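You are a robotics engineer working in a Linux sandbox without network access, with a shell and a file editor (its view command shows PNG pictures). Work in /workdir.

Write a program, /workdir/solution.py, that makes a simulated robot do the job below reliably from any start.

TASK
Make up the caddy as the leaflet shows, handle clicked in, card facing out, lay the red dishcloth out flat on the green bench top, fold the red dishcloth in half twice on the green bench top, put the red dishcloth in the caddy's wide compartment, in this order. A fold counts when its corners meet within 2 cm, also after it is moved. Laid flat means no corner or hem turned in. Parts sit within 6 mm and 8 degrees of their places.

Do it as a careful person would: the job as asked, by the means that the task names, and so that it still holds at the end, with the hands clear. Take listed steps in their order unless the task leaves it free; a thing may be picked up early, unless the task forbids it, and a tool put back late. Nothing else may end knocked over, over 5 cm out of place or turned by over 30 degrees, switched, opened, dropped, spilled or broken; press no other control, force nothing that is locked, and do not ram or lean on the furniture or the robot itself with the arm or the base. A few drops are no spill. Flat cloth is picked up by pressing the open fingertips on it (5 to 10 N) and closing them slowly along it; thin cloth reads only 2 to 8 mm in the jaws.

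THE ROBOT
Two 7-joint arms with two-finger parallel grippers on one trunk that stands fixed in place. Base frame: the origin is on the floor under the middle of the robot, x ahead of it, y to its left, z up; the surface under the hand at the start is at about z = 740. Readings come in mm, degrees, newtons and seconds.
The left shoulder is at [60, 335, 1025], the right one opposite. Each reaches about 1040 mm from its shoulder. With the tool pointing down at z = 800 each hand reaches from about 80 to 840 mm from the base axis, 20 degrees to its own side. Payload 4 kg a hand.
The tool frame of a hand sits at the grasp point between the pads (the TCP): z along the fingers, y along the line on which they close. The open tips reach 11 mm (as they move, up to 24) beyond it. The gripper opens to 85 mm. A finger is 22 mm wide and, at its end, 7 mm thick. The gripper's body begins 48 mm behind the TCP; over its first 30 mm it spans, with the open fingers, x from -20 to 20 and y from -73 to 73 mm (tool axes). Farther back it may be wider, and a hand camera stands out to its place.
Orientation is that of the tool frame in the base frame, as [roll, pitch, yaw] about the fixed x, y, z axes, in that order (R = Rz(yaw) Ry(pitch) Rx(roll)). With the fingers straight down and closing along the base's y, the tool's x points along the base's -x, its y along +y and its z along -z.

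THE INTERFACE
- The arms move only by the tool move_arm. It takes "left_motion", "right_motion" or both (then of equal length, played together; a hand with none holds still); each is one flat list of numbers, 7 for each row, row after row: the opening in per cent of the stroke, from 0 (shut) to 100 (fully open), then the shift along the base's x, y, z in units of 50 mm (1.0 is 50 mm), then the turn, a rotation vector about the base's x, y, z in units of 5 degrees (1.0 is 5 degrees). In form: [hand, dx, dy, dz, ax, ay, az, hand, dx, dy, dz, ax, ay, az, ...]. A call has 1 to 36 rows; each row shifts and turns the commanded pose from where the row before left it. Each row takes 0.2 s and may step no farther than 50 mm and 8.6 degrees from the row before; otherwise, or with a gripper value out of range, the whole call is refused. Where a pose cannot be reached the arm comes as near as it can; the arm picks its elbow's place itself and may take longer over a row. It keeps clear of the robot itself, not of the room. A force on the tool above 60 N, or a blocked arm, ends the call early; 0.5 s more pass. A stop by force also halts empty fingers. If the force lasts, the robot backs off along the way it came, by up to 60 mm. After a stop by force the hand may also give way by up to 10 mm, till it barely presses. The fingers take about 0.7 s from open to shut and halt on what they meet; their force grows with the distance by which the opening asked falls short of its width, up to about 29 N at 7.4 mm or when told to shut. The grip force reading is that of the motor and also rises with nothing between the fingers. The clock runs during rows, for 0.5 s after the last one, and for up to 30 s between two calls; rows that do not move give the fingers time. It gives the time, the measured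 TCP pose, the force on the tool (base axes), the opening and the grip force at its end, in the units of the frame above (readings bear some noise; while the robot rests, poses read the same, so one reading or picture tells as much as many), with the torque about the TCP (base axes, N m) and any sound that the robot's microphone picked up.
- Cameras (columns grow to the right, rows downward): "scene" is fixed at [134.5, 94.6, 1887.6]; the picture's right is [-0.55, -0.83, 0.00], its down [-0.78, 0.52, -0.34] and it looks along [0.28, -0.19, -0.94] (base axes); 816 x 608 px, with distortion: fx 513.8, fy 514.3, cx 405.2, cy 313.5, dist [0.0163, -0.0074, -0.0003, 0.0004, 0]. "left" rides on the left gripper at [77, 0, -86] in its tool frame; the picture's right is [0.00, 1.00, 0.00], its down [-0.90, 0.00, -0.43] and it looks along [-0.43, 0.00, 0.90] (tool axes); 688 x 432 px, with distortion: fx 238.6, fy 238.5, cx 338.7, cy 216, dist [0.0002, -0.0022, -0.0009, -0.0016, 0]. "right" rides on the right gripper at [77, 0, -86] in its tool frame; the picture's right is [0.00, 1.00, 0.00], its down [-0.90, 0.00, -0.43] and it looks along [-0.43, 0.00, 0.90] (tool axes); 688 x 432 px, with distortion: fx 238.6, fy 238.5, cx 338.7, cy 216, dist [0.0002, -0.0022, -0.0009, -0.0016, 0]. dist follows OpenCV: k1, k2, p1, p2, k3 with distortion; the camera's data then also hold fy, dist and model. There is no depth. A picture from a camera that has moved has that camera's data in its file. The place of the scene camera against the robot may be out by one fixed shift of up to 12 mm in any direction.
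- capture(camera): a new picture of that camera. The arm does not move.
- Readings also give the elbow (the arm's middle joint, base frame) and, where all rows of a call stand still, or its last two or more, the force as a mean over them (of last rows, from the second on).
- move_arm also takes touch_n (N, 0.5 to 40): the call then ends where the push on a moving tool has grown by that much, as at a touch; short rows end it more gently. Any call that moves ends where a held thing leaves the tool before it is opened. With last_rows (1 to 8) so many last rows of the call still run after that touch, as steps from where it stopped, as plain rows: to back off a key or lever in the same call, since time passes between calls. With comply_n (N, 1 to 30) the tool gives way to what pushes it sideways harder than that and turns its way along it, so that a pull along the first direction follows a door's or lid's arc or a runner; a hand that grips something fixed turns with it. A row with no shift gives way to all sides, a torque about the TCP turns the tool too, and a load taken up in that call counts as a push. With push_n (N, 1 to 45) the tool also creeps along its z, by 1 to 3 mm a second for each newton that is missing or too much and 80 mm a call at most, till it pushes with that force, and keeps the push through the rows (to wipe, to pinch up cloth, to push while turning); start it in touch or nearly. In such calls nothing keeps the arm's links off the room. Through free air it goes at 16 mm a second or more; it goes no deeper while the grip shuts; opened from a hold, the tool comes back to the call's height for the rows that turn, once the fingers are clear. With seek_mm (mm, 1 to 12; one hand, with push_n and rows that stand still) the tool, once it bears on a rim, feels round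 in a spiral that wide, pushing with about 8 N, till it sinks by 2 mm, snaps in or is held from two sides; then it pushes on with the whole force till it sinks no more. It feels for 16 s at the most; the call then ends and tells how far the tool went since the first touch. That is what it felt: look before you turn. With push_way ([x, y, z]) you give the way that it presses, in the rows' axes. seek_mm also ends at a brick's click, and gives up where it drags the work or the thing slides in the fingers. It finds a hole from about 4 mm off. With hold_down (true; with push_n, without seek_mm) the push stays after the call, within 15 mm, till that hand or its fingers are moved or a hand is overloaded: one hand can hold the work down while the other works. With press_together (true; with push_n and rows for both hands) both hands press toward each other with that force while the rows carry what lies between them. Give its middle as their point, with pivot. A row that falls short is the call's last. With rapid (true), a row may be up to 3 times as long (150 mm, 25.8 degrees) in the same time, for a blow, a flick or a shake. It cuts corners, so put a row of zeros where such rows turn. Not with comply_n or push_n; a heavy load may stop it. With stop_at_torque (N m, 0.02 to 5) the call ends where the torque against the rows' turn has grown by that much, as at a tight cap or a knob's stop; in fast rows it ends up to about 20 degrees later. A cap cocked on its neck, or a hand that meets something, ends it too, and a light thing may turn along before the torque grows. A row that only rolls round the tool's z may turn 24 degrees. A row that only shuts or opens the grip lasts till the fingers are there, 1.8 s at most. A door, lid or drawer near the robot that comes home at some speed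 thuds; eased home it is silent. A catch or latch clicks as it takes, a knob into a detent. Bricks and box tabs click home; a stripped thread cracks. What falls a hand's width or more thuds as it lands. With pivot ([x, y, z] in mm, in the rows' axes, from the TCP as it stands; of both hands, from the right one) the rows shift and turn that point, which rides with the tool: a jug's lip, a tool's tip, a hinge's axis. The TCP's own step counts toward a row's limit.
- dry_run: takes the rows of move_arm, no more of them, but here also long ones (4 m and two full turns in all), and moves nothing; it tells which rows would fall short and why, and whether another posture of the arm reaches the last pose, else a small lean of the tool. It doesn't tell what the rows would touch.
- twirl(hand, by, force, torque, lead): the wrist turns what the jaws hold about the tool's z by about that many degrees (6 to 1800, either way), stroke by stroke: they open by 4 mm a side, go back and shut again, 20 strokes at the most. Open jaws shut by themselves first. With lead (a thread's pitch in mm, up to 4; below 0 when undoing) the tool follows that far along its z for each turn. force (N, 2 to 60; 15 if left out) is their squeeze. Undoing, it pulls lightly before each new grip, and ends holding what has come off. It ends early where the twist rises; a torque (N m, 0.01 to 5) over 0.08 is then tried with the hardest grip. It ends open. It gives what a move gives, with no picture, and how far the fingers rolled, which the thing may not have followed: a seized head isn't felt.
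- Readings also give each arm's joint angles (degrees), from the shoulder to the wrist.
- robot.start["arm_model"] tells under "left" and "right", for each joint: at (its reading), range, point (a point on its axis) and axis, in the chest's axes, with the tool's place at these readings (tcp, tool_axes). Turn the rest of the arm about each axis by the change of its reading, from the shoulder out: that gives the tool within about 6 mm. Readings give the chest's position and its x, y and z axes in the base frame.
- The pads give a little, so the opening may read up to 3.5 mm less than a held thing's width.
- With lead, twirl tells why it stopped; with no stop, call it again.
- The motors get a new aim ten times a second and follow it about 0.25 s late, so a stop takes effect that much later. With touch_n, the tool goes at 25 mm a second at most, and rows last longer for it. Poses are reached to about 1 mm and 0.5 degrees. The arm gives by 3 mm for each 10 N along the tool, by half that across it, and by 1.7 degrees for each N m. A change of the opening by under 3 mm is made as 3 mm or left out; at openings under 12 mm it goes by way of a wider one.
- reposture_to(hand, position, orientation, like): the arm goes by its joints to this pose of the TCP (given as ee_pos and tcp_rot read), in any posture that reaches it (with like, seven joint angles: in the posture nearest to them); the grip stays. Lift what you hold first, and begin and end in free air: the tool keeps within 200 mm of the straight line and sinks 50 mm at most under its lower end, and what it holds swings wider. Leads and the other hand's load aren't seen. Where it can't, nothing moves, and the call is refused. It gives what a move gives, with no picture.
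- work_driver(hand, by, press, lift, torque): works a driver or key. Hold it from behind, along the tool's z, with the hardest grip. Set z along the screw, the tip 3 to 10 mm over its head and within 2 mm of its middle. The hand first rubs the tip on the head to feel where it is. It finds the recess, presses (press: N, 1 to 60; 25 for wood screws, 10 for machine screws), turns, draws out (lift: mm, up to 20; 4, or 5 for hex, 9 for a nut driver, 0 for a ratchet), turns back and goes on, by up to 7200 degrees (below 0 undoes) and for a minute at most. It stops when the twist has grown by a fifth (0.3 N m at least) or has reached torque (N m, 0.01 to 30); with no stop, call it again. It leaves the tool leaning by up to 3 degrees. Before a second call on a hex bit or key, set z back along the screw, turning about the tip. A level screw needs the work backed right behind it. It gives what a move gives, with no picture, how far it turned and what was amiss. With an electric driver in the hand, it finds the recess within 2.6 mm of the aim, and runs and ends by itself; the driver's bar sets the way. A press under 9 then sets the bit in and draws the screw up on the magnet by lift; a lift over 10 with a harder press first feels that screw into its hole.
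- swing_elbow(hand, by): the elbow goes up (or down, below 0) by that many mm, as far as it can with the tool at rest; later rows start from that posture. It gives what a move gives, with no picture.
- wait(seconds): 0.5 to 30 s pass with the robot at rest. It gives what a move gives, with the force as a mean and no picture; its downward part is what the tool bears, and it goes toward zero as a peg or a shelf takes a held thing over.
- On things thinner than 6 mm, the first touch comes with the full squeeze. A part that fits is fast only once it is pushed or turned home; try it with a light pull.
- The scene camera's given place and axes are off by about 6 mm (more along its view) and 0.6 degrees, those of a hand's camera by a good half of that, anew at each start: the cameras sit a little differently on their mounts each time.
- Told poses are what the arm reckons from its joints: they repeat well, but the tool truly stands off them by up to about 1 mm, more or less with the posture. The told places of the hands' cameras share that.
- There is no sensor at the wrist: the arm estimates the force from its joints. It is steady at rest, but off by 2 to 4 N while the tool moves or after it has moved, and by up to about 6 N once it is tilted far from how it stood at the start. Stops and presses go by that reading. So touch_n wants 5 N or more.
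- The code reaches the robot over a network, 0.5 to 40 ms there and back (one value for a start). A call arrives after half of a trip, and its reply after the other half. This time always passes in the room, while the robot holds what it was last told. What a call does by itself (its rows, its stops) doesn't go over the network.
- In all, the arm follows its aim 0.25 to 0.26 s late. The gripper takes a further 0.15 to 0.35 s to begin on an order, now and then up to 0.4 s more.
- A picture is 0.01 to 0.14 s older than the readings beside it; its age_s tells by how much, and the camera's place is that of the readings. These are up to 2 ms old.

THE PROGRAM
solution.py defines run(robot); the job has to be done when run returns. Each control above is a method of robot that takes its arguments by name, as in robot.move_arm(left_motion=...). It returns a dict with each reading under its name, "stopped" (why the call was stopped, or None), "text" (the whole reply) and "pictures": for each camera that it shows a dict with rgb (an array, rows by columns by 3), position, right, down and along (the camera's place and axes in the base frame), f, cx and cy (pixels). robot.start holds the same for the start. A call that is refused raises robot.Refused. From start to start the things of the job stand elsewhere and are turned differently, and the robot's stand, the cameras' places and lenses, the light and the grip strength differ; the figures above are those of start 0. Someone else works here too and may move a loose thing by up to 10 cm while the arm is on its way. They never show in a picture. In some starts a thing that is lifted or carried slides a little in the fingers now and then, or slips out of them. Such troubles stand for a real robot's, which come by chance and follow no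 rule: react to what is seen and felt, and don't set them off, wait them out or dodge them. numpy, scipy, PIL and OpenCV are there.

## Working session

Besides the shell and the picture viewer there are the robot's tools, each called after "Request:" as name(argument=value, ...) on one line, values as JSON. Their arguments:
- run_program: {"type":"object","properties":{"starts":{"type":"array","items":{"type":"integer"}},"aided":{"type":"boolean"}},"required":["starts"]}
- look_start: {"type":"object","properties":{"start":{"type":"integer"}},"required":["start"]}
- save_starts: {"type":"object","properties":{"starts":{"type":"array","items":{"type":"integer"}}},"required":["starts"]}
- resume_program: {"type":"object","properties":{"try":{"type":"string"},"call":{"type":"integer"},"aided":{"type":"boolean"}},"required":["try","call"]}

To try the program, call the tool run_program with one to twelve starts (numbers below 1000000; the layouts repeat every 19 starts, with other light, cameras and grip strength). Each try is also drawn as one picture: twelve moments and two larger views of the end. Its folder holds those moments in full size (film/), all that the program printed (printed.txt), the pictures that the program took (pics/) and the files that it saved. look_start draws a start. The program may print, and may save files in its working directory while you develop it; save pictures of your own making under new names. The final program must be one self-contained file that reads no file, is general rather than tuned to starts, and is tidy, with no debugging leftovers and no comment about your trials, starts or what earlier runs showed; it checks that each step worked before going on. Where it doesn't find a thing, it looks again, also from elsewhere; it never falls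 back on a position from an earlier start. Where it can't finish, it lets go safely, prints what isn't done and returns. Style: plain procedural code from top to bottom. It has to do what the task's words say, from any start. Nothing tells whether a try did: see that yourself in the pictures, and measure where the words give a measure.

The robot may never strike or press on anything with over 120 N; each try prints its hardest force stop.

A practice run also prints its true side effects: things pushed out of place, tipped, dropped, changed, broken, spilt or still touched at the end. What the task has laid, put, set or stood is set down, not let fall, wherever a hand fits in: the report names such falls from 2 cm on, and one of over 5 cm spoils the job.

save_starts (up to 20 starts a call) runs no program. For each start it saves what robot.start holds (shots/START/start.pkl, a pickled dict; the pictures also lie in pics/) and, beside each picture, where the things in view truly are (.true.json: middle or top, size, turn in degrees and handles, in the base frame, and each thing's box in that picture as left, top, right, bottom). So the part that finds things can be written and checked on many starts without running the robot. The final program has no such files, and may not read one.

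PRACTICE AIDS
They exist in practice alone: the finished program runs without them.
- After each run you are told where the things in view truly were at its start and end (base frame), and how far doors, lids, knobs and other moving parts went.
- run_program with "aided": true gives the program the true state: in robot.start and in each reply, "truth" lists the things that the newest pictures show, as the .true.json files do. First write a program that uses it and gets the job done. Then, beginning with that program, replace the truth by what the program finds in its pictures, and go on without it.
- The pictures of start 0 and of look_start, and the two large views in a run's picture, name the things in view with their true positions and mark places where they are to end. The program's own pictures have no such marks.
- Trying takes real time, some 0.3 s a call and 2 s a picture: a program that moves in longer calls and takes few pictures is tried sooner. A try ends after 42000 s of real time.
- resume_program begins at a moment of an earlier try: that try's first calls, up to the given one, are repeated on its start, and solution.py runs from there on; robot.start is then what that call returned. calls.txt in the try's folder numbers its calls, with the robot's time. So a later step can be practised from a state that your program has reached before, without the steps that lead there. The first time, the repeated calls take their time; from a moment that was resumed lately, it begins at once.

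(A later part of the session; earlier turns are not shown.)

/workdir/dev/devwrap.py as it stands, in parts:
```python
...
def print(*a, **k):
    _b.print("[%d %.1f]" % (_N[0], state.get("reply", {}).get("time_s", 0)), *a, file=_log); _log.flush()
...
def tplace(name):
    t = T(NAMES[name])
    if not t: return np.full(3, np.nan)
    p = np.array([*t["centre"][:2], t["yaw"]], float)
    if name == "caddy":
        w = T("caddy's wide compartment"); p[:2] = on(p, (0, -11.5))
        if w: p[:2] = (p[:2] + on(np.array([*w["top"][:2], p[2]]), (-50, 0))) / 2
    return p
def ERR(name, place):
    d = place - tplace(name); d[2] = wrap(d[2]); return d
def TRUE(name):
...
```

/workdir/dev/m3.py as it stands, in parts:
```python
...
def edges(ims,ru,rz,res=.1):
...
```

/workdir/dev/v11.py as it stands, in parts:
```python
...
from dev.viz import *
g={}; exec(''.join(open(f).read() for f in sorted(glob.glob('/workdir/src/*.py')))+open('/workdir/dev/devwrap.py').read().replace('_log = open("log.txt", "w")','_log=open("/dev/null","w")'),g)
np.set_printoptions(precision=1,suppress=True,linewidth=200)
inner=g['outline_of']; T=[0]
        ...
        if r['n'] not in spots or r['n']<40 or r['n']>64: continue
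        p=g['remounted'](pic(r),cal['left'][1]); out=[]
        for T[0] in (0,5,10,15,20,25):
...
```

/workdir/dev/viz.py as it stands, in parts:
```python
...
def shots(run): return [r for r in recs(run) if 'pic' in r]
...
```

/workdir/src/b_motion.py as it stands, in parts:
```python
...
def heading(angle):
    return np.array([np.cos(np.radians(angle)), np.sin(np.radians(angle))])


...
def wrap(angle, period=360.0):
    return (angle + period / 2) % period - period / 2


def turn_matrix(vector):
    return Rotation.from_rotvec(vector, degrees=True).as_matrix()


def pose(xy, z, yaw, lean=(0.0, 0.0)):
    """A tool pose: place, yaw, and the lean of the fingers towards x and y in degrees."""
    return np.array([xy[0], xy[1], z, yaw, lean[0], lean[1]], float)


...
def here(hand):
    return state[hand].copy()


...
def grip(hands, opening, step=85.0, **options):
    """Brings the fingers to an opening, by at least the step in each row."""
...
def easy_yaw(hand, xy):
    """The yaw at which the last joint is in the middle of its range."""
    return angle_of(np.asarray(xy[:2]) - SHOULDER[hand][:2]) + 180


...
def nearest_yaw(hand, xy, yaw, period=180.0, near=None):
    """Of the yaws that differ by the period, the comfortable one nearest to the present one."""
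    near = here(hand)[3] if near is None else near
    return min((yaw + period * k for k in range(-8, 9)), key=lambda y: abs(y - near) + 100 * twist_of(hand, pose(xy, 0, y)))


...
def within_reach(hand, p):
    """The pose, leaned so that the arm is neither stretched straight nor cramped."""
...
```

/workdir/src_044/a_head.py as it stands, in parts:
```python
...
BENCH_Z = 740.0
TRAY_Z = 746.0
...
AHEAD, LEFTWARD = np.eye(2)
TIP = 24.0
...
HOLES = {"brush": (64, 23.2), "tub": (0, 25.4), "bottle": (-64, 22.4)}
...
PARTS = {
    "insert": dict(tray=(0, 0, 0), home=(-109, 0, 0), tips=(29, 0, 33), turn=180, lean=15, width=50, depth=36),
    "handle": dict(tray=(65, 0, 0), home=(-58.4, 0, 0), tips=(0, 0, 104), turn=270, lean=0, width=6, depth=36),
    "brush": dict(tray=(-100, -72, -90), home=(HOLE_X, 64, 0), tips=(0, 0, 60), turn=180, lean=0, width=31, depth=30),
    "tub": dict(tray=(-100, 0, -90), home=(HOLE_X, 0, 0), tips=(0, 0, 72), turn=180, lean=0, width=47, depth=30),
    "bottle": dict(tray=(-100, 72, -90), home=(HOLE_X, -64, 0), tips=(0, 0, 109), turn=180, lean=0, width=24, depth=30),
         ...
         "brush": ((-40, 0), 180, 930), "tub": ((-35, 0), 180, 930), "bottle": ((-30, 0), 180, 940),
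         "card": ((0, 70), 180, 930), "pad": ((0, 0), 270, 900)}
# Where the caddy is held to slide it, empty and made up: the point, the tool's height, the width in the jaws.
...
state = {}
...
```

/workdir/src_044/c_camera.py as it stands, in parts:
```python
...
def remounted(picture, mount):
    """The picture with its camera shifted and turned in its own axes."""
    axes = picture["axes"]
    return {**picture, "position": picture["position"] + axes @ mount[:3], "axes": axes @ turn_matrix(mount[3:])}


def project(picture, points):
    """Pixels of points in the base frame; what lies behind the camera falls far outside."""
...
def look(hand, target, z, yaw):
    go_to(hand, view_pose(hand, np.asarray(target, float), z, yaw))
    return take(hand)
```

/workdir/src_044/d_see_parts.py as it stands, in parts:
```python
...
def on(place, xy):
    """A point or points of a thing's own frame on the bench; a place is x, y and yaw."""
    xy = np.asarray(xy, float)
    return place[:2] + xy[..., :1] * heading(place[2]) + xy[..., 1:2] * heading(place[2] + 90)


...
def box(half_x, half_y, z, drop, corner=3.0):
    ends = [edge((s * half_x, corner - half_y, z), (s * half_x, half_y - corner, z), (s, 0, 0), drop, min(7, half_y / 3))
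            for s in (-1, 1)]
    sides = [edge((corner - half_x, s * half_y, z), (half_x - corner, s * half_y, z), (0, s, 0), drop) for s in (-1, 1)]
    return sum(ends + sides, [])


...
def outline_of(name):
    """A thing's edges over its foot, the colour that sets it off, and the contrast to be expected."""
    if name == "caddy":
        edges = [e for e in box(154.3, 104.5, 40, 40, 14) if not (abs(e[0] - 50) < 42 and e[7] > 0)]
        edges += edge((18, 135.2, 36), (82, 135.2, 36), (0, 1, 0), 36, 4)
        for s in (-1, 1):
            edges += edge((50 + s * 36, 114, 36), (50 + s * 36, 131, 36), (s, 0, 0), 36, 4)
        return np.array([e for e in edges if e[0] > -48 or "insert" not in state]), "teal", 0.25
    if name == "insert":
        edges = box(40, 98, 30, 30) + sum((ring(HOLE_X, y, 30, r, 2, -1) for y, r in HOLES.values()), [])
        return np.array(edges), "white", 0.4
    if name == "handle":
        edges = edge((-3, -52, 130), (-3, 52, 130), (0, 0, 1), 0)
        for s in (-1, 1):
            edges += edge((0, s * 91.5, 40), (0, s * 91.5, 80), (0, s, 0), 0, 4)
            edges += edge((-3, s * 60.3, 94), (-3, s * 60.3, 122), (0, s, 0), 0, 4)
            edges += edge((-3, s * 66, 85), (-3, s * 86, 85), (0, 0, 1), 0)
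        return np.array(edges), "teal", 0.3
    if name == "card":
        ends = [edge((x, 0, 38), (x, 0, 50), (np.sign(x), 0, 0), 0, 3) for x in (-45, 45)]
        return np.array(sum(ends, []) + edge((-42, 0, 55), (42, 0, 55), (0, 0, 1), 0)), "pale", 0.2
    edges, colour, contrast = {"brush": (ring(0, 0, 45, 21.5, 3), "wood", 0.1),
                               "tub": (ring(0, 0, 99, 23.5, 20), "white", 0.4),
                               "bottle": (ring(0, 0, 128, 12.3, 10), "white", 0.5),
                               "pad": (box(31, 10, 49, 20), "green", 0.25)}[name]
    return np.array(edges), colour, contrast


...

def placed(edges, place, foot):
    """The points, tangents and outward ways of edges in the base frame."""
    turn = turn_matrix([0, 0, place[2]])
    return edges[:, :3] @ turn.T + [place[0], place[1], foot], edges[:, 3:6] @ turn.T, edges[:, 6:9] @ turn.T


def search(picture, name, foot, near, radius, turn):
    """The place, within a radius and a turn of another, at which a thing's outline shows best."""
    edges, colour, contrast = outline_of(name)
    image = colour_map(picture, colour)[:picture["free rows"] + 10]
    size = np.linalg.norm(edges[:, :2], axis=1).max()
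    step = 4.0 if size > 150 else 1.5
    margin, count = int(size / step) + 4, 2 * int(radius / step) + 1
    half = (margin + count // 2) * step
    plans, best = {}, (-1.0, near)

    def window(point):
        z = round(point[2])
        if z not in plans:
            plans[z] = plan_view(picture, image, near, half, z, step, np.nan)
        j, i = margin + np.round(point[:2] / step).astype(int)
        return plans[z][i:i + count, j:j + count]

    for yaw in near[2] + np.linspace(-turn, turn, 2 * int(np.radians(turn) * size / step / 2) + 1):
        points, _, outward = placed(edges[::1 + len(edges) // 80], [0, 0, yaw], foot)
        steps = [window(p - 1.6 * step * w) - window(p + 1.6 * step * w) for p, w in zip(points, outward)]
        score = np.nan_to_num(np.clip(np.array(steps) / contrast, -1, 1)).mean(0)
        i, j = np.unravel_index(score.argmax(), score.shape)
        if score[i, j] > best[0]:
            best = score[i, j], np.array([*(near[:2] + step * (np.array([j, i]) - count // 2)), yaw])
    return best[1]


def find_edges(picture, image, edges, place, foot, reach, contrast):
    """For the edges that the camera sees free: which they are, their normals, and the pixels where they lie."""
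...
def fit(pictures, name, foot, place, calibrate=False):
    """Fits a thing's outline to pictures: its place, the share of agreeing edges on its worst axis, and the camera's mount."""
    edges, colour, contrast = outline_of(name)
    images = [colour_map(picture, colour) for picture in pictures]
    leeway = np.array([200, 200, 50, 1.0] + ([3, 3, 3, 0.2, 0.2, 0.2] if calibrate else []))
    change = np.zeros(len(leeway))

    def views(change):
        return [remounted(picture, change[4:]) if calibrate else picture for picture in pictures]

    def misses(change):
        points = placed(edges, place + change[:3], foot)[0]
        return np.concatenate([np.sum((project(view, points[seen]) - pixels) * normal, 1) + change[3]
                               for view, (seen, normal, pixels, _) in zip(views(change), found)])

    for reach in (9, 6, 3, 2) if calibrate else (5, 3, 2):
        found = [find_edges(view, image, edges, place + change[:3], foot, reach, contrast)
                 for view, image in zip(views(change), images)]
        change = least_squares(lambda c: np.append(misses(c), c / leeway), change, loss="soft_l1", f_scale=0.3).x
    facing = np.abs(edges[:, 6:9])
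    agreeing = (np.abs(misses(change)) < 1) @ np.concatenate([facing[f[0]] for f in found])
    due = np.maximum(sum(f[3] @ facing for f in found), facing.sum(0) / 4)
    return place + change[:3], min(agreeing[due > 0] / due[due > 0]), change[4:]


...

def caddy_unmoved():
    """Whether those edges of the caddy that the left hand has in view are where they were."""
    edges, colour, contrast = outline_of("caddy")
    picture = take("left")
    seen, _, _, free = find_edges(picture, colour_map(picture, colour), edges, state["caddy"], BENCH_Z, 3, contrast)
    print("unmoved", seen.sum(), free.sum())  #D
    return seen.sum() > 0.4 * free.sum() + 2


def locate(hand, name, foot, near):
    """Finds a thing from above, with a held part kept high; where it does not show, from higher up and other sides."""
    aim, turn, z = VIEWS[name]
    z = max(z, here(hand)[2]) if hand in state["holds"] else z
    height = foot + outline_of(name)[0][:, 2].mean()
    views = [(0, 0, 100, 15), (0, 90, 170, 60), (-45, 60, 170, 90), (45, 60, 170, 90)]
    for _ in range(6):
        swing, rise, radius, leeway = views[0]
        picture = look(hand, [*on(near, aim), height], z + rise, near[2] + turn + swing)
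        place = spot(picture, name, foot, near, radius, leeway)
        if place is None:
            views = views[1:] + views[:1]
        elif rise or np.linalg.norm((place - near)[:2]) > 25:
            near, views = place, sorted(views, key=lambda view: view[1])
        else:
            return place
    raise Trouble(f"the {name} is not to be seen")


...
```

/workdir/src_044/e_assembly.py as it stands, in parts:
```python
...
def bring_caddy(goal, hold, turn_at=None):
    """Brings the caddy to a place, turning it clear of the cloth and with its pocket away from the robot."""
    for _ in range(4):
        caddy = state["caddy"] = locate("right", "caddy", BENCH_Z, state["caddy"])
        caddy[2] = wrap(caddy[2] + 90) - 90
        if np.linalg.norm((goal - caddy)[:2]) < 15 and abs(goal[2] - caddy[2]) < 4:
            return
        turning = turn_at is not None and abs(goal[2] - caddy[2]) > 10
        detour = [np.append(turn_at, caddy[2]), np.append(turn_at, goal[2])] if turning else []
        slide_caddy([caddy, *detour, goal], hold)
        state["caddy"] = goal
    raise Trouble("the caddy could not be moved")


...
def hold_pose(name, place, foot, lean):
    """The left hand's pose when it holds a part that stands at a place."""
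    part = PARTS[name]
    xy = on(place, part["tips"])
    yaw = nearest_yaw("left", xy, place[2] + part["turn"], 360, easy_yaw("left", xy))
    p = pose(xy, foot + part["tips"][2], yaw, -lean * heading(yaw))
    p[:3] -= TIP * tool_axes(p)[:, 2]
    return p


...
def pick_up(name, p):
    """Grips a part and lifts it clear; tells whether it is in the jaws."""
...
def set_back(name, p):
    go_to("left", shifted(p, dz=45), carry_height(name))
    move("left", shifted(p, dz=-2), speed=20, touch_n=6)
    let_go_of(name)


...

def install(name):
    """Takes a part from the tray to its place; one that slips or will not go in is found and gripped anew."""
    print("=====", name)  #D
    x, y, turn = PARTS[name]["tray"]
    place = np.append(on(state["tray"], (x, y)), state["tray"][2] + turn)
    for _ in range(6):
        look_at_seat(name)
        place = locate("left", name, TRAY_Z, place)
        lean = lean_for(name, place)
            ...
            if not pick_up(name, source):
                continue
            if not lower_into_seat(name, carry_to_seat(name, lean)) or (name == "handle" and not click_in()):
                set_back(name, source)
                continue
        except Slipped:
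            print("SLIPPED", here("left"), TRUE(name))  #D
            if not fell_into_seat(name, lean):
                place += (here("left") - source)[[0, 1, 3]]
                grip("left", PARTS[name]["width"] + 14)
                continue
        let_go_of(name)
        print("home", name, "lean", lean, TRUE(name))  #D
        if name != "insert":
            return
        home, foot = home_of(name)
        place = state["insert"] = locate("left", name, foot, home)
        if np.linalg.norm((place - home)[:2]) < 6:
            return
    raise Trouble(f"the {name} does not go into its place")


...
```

```bash
cd /workdir; python - <<'E'
from dev.ed import *
sub(A,"home=(-109, 0, 0)","home=(-110, 0, 0)")
sub(A,'''"card": ((0, 70), 180, 930), "pad": ((0, 0), 270, 900)}''','''"card": ((0, 70), 180, 930), "pad": ((0, 0), 270, 900), "fallen pad": ((0, 0), 270, 900)}''')
sub(D,'''                               "pad": (box(31, 10, 49, 20), "green", 0.25)}[name]''','''                               "pad": (box(31, 10, 49, 20), "green", 0.25),
                               "fallen pad": (box(31, 25, 20, 20), "green", 0.25)}[name]''')
cut(D,"def placed(","def search(",'''def frame_of(place, foot):
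    """The axes and the foot point of a thing; the place of a propped thing goes on with its rise, pitch and roll."""
    x, y, yaw, rise, pitch, roll = np.pad(place, (0, 6 - len(place)))
    return turn_matrix([0, 0, yaw]) @ turn_matrix([roll, -pitch, 0]), np.array([x, y, foot + rise])


def placed(edges, place, foot):
    """The points, tangents and outward ways of edges in the base frame."""
    axes, origin = frame_of(place, foot)
    return edges[:, :3] @ axes.T + origin, edges[:, 3:6] @ axes.T, edges[:, 6:9] @ axes.T


def apart(place, other_place):
    return np.linalg.norm(place[:2] - other_place[:2])


''')
sub(D,"    plans, best = {}, (-1.0, near)","    plans, best = {}, (-1.0, near[:3])")
cut(D,"    leeway = np.array([200, 200, 50, 1.0]","def caddy_unmoved",'''    count = len(place)
    leeway = np.array([200, 200, 50, 10, 15, 8][:count] + [1.0] + ([3, 3, 3, 0.2, 0.2, 0.2] if calibrate else []))
    change = np.zeros(len(leeway))

    def views(change):
        return [remounted(picture, change[-6:]) if calibrate else picture for picture in pictures]

    def misses(change):
        points = placed(edges, place + change[:count], foot)[0]
        return np.concatenate([np.sum((project(view, points[seen]) - pixels) * normal, 1) + change[count]
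                               for view, (seen, normal, pixels, _) in zip(views(change), found)])

    for reach in (9, 6, 3, 2) if len(leeway) > 4 else (5, 3, 2):
        found = [find_edges(view, image, edges, place + change[:count], foot, reach, contrast)
                 for view, image in zip(views(change), images)]
        change = least_squares(lambda c: np.append(misses(c), c / leeway), change, loss="soft_l1", f_scale=0.3).x
    facing = np.abs(edges[:, 6:9])
    agreeing = (np.abs(misses(change)) < 1) @ np.concatenate([facing[f[0]] for f in found])
    due = np.maximum(sum(f[3] @ facing for f in found), facing.sum(0) / 4)
    return place + change[:count], min(agreeing[due > 0] / due[due > 0]), change[count + 1:]


def spot(picture, name, foot, near, radius, turn):
    """A thing's place in a picture, or None where it does not show well; of two likely places, the nearer counts."""
    turn = 0 if name in HOLES else turn
    fits = [fit([picture], name, foot, search(picture, name, foot, near, *leeway), not picture["calibrated"])
            for leeway in ((15, min(turn, 6)), (radius, turn))]
    place, share, _ = max(fits, key=lambda found: found[1] - apart(found[0], near) / 1000)
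    if name == "insert" and picture["calibrated"]:
        fits = [fit([picture], name, foot, np.append(place, [pitch * 0.7, pitch, 0])) for pitch in (0, 15)]
        propped, agreement, _ = max(fits, key=lambda found: found[1])
        print("propped", propped, "%.2f %.2f" % (agreement, share))  #D
        if agreement > share:
            place, share = propped if np.linalg.norm(propped[4:]) > 5 else place, agreement
    print("spot", name, place, "%.2f" % share, ERR(name, place))  #D
    if name in HOLES:
        place[2] = near[2]
    return place if share > 0.55 else None


''')
sub(D,"elif rise or np.linalg.norm((place - near)[:2]) > 25:","elif rise or apart(place, near) > 25:")
sub(E,"if np.linalg.norm((goal - caddy)[:2]) < 15 and","if apart(goal, caddy) < 15 and")
cut(E,'''    xy = on(place, part["tips"])''',"    p[:3] -= TIP",'''    axes, origin = frame_of(place, foot)
    tips = origin + axes @ part["tips"]
    yaw = nearest_yaw("left", tips, place[2] + part["turn"], 360, easy_yaw("left", tips))
    p = pose(tips, tips[2], yaw, -lean * heading(yaw) - np.degrees(axes[:2, 2]))
''')
sub(E,'''def install(name):''','''def stand_pad_up(place):
    """Takes the pad back to the tray if it has fallen on its side, and stands it up there; gives where it stands."""
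    stand = np.append(on(state["tray"], (-50, 0)), 0)
    for _ in range(5):
        near = np.append(here("left")[:2], 0)
        lying = spot(look("left", [*near[:2], BENCH_Z], 1080, 180), "fallen pad", BENCH_Z + 3, near, 280, 90)
        if lying is None:
            break
        lying[2] = wrap(lying[2], 180)
        on_tray = apart(lying, stand) < 30 and abs(lying[2]) < 20
        lying = locate("left", "fallen pad", TRAY_Z if on_tray else BENCH_Z, lying)
        if on_tray:
            way = heading(lying[2] + 90)
            source = pose(lying[:2] - 23 * way, TRAY_Z + 26, lying[2] + 270, 45 * way)
            goal, place = pose(stand[:2] + 15 * LEFTWARD, TRAY_Z + 48, 270, -45 * LEFTWARD), stand
        else:
            source = within_reach("left", pose(lying, BENCH_Z + 27, nearest_yaw("left", lying, lying[2] + 90)))
            goal = pose(stand, TRAY_Z + 27, nearest_yaw("left", stand, 90))
        state["taken"] = "pad", goal
        with suppress(Slipped):
            if pick_up("pad", source):
                set_back("pad", goal)
    return place.copy()


def install(name):''')
sub(E,'''                place += (here("left") - source)[[0, 1, 3]]
                grip("left", PARTS[name]["width"] + 14)
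''','''                place = place[:3] + (here("left") - source)[[0, 1, 3]]
                grip("left", PARTS[name]["width"] + 14)
                place = stand_pad_up(place) if name == "pad" else place
''')
sub(E,"        if np.linalg.norm((place - home)[:2]) < 6:","        if apart(place, home) < 6 and len(place) == 3:")
sub('dev/devwrap.py','''    d = place - tplace(name)''','''    d = place[:3] - tplace(name.replace("fallen ", ""))''')
E
sed -i 's/^inner=g.*$//; /^def outline_of/,/^g\[.outline_of/d' dev/v11.py; python - <<'E'
s=open('/workdir/dev/v11.py').read()
i=s.index("        p=g['remounted']")
s=s[:i]+'''        p=g['remounted'](pic(r),cal['left'][1]); p['calibrated']=True; print(run[-2:],r['n'],end=' '); g['spot'](p,'insert',foot,spots[r['n']][:3],100,15)
'''
s=s.replace("np.set_print","g['print']=lambda *a: print(*a,end=' ' if a[0]=='propped' else '\\n'); g['ERR']=lambda *a:''\nnp.set_print")
s+='''
run='runs/043_start51'
for r in shots(run):
    if r['n'] in (190,200,202,204,206,208,210,212):
        p=pic(r); p['calibrated']=True; t=time.time(); print(r['n'],end=' '); g['spot'](p,'fallen pad',743,np.array([363,157,0.]),280,90); print(time.time()-t)
'''
open('/workdir/dev/v11.py','w').write(s)
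E
python dev/v11.py
```

```text
57 45 propped [435.6 285.1  -4.7  -4.2  -0.5   0.6] 1.00 0.53 spot insert [435.4 284.7  -4.7] 1.00 
57 56 propped [459.4 277.1  -2.3   8.3  10.9   3.4] 1.00 0.47 spot insert [459.4 277.1  -2.3   8.3  10.9   3.4] 1.00 
57 58 propped [459.6 278.2  -2.3   8.   10.7   3.5] 1.00 0.64 spot insert [459.6 278.2  -2.3   8.   10.7   3.5] 1.00 
57 60 propped [460.2 277.   -2.3   9.6  11.1   3.3] 0.99 0.41 spot insert [460.2 277.   -2.3   9.6  11.1   3.3] 0.99 
57 62 propped [460.2 277.3  -2.2   8.   10.9   3.1] 1.00 0.64 spot insert [460.2 277.3  -2.2   8.   10.9   3.1] 1.00 
57 64 propped [460.2 277.   -2.4   8.9  11.3   3.3] 0.99 0.53 spot insert [460.2 277.   -2.4   8.9  11.3   3.3] 0.99 
65 45 propped [537.6 458.1   3.1  -0.9  -0.4   0.2] 1.00 0.99 spot insert [537.7 458.1   3. ] 1.00 
65 56 propped [565.2 461.1   4.   12.8  13.7  -1.9] 0.98 0.35 spot insert [565.2 461.1   4.   12.8  13.7  -1.9] 0.98 
65 58 propped [565.2 461.7   4.   12.   13.4  -1.4] 1.00 0.56 spot insert [565.2 461.7   4.   12.   13.4  -1.4] 1.00 
65 60 propped [565.5 461.2   4.   12.1  14.3  -1.7] 0.96 0.43 spot insert [565.5 461.2   4.   12.1  14.3  -1.7] 0.96 
65 62 propped [565.7 461.4   4.   13.   14.7  -1.9] 1.00 0.41 spot insert [565.7 461.4   4.   13.   14.7  -1.9] 1.00 
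65 64 propped [565.6 461.1   4.   12.9  14.   -1.9] 1.00 0.30 spot insert [565.6 461.1   4.   12.9  14.   -1.9] 1.00 
60 45 propped [450.4 404.8   2.9   1.6  -0.8   0.1] 1.00 1.00 spot insert [450.8 404.8   2.9] 1.00 
60 60 propped [369.6 -95.2 -90.   21.4 -12.8  -1.4] 0.75 0.25 spot insert [369.6 -95.2 -90.   21.4 -12.8  -1.4] 0.75 
60 62 propped [369.9 -90.3 -90.2  19.9 -19.4  -1.9] 0.89 0.31 spot insert [369.9 -90.3 -90.2  19.9 -19.4  -1.9] 0.89 
60 64 propped [370.1 -90.8 -90.2  20.5 -19.3  -1.7] 0.75 0.26 spot insert [370.1 -90.8 -90.2  20.5 -19.3  -1.7] 0.75 
190 spot fallen pad [302.7 336.9 -87.5] 0.25 
1.874220848083496
200 spot fallen pad [348. 142.  -6.] 0.00 
1.892516851425171
202 spot fallen pad [262.8 176.8 -51.2] 0.83 
1.9391674995422363
204 spot fallen pad [262.4 177.5 -51.4] 0.83 
1.876791000366211
206 spot fallen pad [260.9 175.3 -51.5] 0.83 
1.8997645378112793
208 spot fallen pad [262.5 180.6 -51.3] 0.83 
1.94268798828125
210 spot fallen pad [263.1 177.1 -50.6] 0.67 
1.926015853881836
212 spot fallen pad [262.6 177.7 -51.2] 0.83 
1.9349761009216309
```

```bash
cd /workdir && wc -l src/*.py && cat src/a_head.py src/b_motion.py
```

```text
   64 src/a_head.py
  257 src/b_motion.py
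   54 src/c_camera.py
  226 src/d_see_parts.py
  277 src/e_assembly.py
  262 src/f_see_cloth.py
  482 src/g_cloth.py
 1622 total
from contextlib import suppress

import cv2
import numpy as np
from scipy.ndimage import gaussian_filter
from scipy.optimize import least_squares
from scipy.spatial.transform import Rotation

HANDS = ("left", "right")
SHOULDER = {"left": np.array([60.0, 335.0, 1025.0]), "right": np.array([60.0, -335.0, 1025.0])}
SIDE_OF = {"left": 1, "right": -1}
EASY_JOINTS = [0, 22, 0, 86, 0, 72, 0]
CAMERA_IN_TOOL = np.array([77.0, 0.0, -86.0])
SIGHT_IN_TOOL = np.array([-0.15, 0.0, 1.0])
FINGER_ROW = 245
BENCH_Z = 740.0
TRAY_Z = 746.0
CADDY_Z = 744.0
CLEAR_Z = 885.0
AHEAD, LEFTWARD = np.eye(2)
TIP = 24.0
SIDE = 290.0
STRIPE = 11.0
CHECK = SIDE / 6 - STRIPE
ROUNDS = 16
ATTEMPTS = 5
STEPS = ("making up the caddy", "laying the dishcloth out flat", "folding it twice", "putting it in the caddy")

COLOURS = {"teal": (-1.15, 0.5, 0.5), "white": (0, 0, 1), "pale": (-0.6, 0, 1.3), "wood": (1, 0, -1.5), "green": (-0.8, 1, -0.2)}
HOLE_X = -6.3
HOLES = {"brush": (64, 23.2), "tub": (0, 25.4), "bottle": (-64, 22.4)}

# The parts in the leaflet's order: place on the tray (from the insert), place in the caddy (foot above its floor),
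# fingertips on the part, turn and lean of the tool against the part, width in the jaws, depth of the seat.
PARTS = {
    "insert": dict(tray=(0, 0, 0), home=(-110, 0, 0), tips=(29, 0, 33), turn=180, lean=15, width=50, depth=36),
    "handle": dict(tray=(65, 0, 0), home=(-58.4, 0, 0), tips=(0, 0, 104), turn=270, lean=0, width=6, depth=36),
    "brush": dict(tray=(-100, -72, -90), home=(HOLE_X, 64, 0), tips=(0, 0, 60), turn=180, lean=0, width=31, depth=30),
    "tub": dict(tray=(-100, 0, -90), home=(HOLE_X, 0, 0), tips=(0, 0, 72), turn=180, lean=0, width=47, depth=30),
    "bottle": dict(tray=(-100, 72, -90), home=(HOLE_X, -64, 0), tips=(0, 0, 109), turn=180, lean=0, width=24, depth=30),
    "card": dict(tray=(-168, 50, -90), home=(50, -108.3, 8), tips=(0, 0, 40), turn=180, lean=0, width=1, depth=28),
    "pad": dict(tray=(-168, -62, -90), home=(50, 120, 8), tips=(0, 0, 36), turn=270, lean=0, width=62, depth=24),
}
# How each thing is looked at: the point aimed at, the tool's turn against the thing, and the tool's height.
VIEWS = {"caddy": ((0, 15), 270, 995), "insert": ((-60, 0), 180, 960), "handle": ((55, 0), 180, 960),
         "brush": ((-40, 0), 180, 930), "tub": ((-35, 0), 180, 930), "bottle": ((-30, 0), 180, 940),
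         "card": ((0, 70), 180, 930), "pad": ((0, 0), 270, 900), "fallen pad": ((0, 0), 270, 900)}
# Where the caddy is held to slide it, empty and made up: the point, the tool's height, the width in the jaws.
BY_CHANNEL = ((-58.4, 0), 780, 15)
BY_POCKET = ((50, 121), 768, 72)

state = {}


class Trouble(Exception):
    """A step that cannot be completed."""


class Setback(Trouble):
    """A step that went wrong and may be begun anew."""


class Slipped(Setback):
    """A held thing has left the fingers."""


# ---------------------------------------------------------------- geometry

def unit(v):
    v = np.asarray(v, float)
    return v / max(np.linalg.norm(v), 1e-9)


def heading(angle):
    return np.array([np.cos(np.radians(angle)), np.sin(np.radians(angle))])


def left_of(way):
    return np.array([-way[1], way[0]])


def angle_of(v):
    return float(np.degrees(np.arctan2(v[1], v[0])))


def wrap(angle, period=360.0):
    return (angle + period / 2) % period - period / 2


def turn_matrix(vector):
    return Rotation.from_rotvec(vector, degrees=True).as_matrix()


def pose(xy, z, yaw, lean=(0.0, 0.0)):
    """A tool pose: place, yaw, and the lean of the fingers towards x and y in degrees."""
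    return np.array([xy[0], xy[1], z, yaw, lean[0], lean[1]], float)


def tool_axes(p):
    return turn_matrix([p[5], -p[4], 0]) @ turn_matrix([0, 0, p[3]]) @ np.diag([-1.0, 1.0, -1.0])


def shifted(p, dxy=(0.0, 0.0), dz=0.0):
    return p + np.array([dxy[0], dxy[1], dz, 0, 0, 0])


def at_height(p, z):
    return shifted(p, dz=z - p[2])


# ---------------------------------------------------------------- arms

def other(hand):
    return "right" if hand == "left" else "left"


def note(reply):
    """Keeps a reply's readings and follows each tool's yaw without wrapping it."""
    state["reply"] = reply
    state["clicked"] = state.get("clicked") or "snap" in reply["text"] or "click" in reply["text"]
    for hand in HANDS:
        axes = Rotation.from_euler("xyz", reply[hand + "_tcp_rot"], degrees=True).as_matrix()
        lean = unit(axes[:2, 2]) * np.degrees(np.arccos(np.clip(-axes[2, 2], -1, 1)))
        upright = turn_matrix([-lean[1], lean[0], 0]) @ axes
        place = np.array(reply[hand + "_ee_pos"], float)
        expected = easy_yaw(hand, place) - SIDE_OF[hand] * reply[hand + "_joint angles"][6]
        yaw = expected + wrap(angle_of(-upright[:2, 0]) - expected)
        state[hand] = pose(place, place[2], yaw, lean)
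    return reply


def here(hand):
    return state[hand].copy()


def width(hand):
    return state["reply"][hand + "_width"]


def force(hand):
    return np.array(state["reply"][hand + "_wrist_force"], float)


def row(hand, start, end, opening=None):
    turn = Rotation.from_matrix(tool_axes(end) @ tool_axes(start).T).as_rotvec(degrees=True)
    opening = state["opening"][hand] if opening is None else opening
    return [min(100.0, opening / 0.85), *((end - start)[:3] / 50), *(turn / 5)]


def play(rows, **options):
    """Plays rows for one or both hands, up to the first stop."""
    count = len(next(iter(rows.values())))
    calls = -(-count // 36)
    for part in np.array_split(np.arange(count), calls):
        motion = {hand + "_motion": [float(v) for i in part for v in rows[hand][i]] for hand in rows}
        reply = note(state["robot"].move_arm(**motion, **options))
        if reply["stopped"]:
            break
    return reply


def steps_along(paths, stride, turn):
    """The hands' poses, in step, through equally long lists of poses, at most so many mm and degrees apart."""
    steps = {hand: [here(hand)] for hand in paths}
    for leg in zip(*paths.values()):
        ways = [end - steps[hand][-1] for hand, end in zip(paths, leg)]
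        count = max(max(np.linalg.norm(w[:3]) / stride, np.linalg.norm(w[3:]) / turn) for w in ways)
        for hand, end in zip(paths, leg):
            steps[hand] += list(np.linspace(steps[hand][-1], end, max(1, int(np.ceil(count))) + 1)[1:])
    return steps


def can_follow(paths):
    """Whether the arms could go through these poses, by a dry run."""
    steps = steps_along(paths, 400, 60)
    motion = {h + "_motion": [float(v) for a, b in zip(s, s[1:]) for v in row(h, a, b)] for h, s in steps.items()}
    text = state["robot"].dry_run(**motion)["text"]
    if "every row is in reach" not in text: print("dry", text[:300])  #D
    return "every row is in reach" in text


def move_both(paths, speed=220.0, turn=40.0, **options):
    """Moves the hands through equally long lists of poses, in step, at mm/s and degrees/s."""
    while True:
        steps = steps_along(paths, speed / 5, turn / 5)
        reply = play({h: [row(h, a, b) for a, b in zip(s, s[1:])] for h, s in steps.items()}, **options)
        interrupted = "left the tool" in (reply["stopped"] or "")
        if interrupted:
            note(state["robot"].wait(seconds=0.7))
        check_holds()
        if not interrupted:
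            break
        done = int(np.argmin(sum(np.linalg.norm(np.array(s[1:]) - here(h), axis=1) for h, s in steps.items())))
        paths = {h: s[min(done + 2, len(s) - 1):] for h, s in steps.items()}
    if not options:
        for hand in paths:
            if np.linalg.norm((here(hand) - steps[hand][-1])[:3]) > 12:
                raise Setback(f"the {hand} arm did not get where it was sent")
    return reply


def check_holds():
    """Raises Slipped if a hand that should hold something has shut on nothing."""
    for hand, least in list(state["holds"].items()):
        if width(hand) < least:
            del state["holds"][hand]
            raise Slipped(f"the {hand} hand lost its hold")


def move(hand, *poses, **options):
    return move_both({hand: poses}, **options)


def set_opening(hand, opening):
    """The opening that the hand's next rows ask for."""
    state["opening"][hand] = opening


def grip(hands, opening, step=85.0, **options):
    """Brings the fingers to an opening, by at least the step in each row."""
    hands = [hands] if isinstance(hands, str) else hands
    count = max(1, int(min(abs(state["opening"][h] - opening) for h in hands) / step))
    plan = {}
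    for hand in hands:
        openings = np.linspace(state["opening"][hand], opening, count + 1)[1:]
        plan[hand] = [row(hand, here(hand), here(hand), w) for w in openings]
        set_opening(hand, opening)
        state["holds"].pop(hand, None)
    return play(plan, **options)


def easy_yaw(hand, xy):
    """The yaw at which the last joint is in the middle of its range."""
    return angle_of(np.asarray(xy[:2]) - SHOULDER[hand][:2]) + 180


def twist_of(hand, p):
    """By how much a pose turns the last joint beyond its comfortable range."""
    return max(0, abs(p[3] - easy_yaw(hand, p)) - 158)


def nearest_yaw(hand, xy, yaw, period=180.0, near=None):
    """Of the yaws that differ by the period, the comfortable one nearest to the present one."""
    near = here(hand)[3] if near is None else near
    return min((yaw + period * k for k in range(-8, 9)), key=lambda y: abs(y - near) + 100 * twist_of(hand, pose(xy, 0, y)))


def wrist_of(hand, p):
    """The way from shoulder to wrist; the arm is straight when it is 735 mm long."""
    return p[:3] - 310 * tool_axes(p)[:, 2] - SHOULDER[hand]


def stretch_of(hand, p):
    return np.linalg.norm(wrist_of(hand, p))


def cramped(hand, p):
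    """Whether a pose folds the elbow shut, stands the upper arm upright or brings the tool in line with the forearm."""
    wrist, tool = wrist_of(hand, p), tool_axes(p)[:, 2]
    length = np.clip(np.linalg.norm(wrist), 200, 730)
    rise = np.arctan2(wrist[2], np.linalg.norm(wrist[:2]))
    upper_arm = np.degrees(rise + np.arccos((length ** 2 + 78645) / (842 * length)))
    forearm = np.degrees(rise - np.arccos((length ** 2 - 78645) / (628 * length)))
    return length < 255 or upper_arm > 85 or forearm - angle_of([tool[:2] @ unit(wrist[:2]), tool[2]]) < 11


def within_reach(hand, p):
    """The pose, leaned so that the arm is neither stretched straight nor cramped."""
    away = unit(p[:2] - SHOULDER[hand][:2])
    p = p.copy()
    for _ in range(45):
        if stretch_of(hand, p) > 690:
            p[4:] += away
        elif cramped(hand, p):
            p[4] -= 1
        else:
            break
    return p


def travel(hand, *poses, speed=240.0):
    """Moves a hand through free air, leaning it on the way wherever the arm needs that."""
    path = [here(hand), *poses]
    steps = []
    for start, end in zip(path, path[1:]):
        count = int(max(np.linalg.norm((end - start)[:3]) / (speed / 5 - 4), np.linalg.norm((end - start)[3:]) / 8)) + 1
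        steps += [within_reach(hand, p) for p in np.linspace(start, end, count + 1)[1:]]
    move(hand, *steps, speed=speed, turn=42)


def go_to(hand, p, z=930.0):
    """Goes up to a height at least, across, and down to a pose."""
    z = max(z, p[2], here(hand)[2])
    travel(hand, at_height(here(hand), z), at_height(p, z), p)


def rest_pose(hand):
    place = SHOULDER[hand][:2] + [360, 200 * SIDE_OF[hand]]
    return pose(place, 1000, easy_yaw(hand, place))


def rest(hand):
    """Takes a hand out to its own side, unless it is there."""
    if np.linalg.norm((here(hand) - rest_pose(hand))[:3]) > 20:
        go_to(hand, rest_pose(hand))


def withdraw(hand):
    """Takes an empty hand up and aside from wherever it has stopped, and on to an easy posture."""
    aside = shifted(here(hand), 90 * SIDE_OF[hand] * LEFTWARD)
    with suppress(Setback):
        travel(hand, shifted(here(hand), dz=60), at_height(aside, max(aside[2], 950)))
    with suppress(state["robot"].Refused):
        ready_arm(hand)


def ready_arm(hand):
    """Brings an arm to an easy posture, with the elbow up and the last joint centred."""
    p = pose(SHOULDER[hand][:2] + [450, 0], 1020, 180)
    turn = Rotation.from_matrix(tool_axes(p)).as_euler("xyz", degrees=True)
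    note(state["robot"].reposture_to(hand=hand, position=p[:3].tolist(), orientation=turn.tolist(), like=EASY_JOINTS))
```

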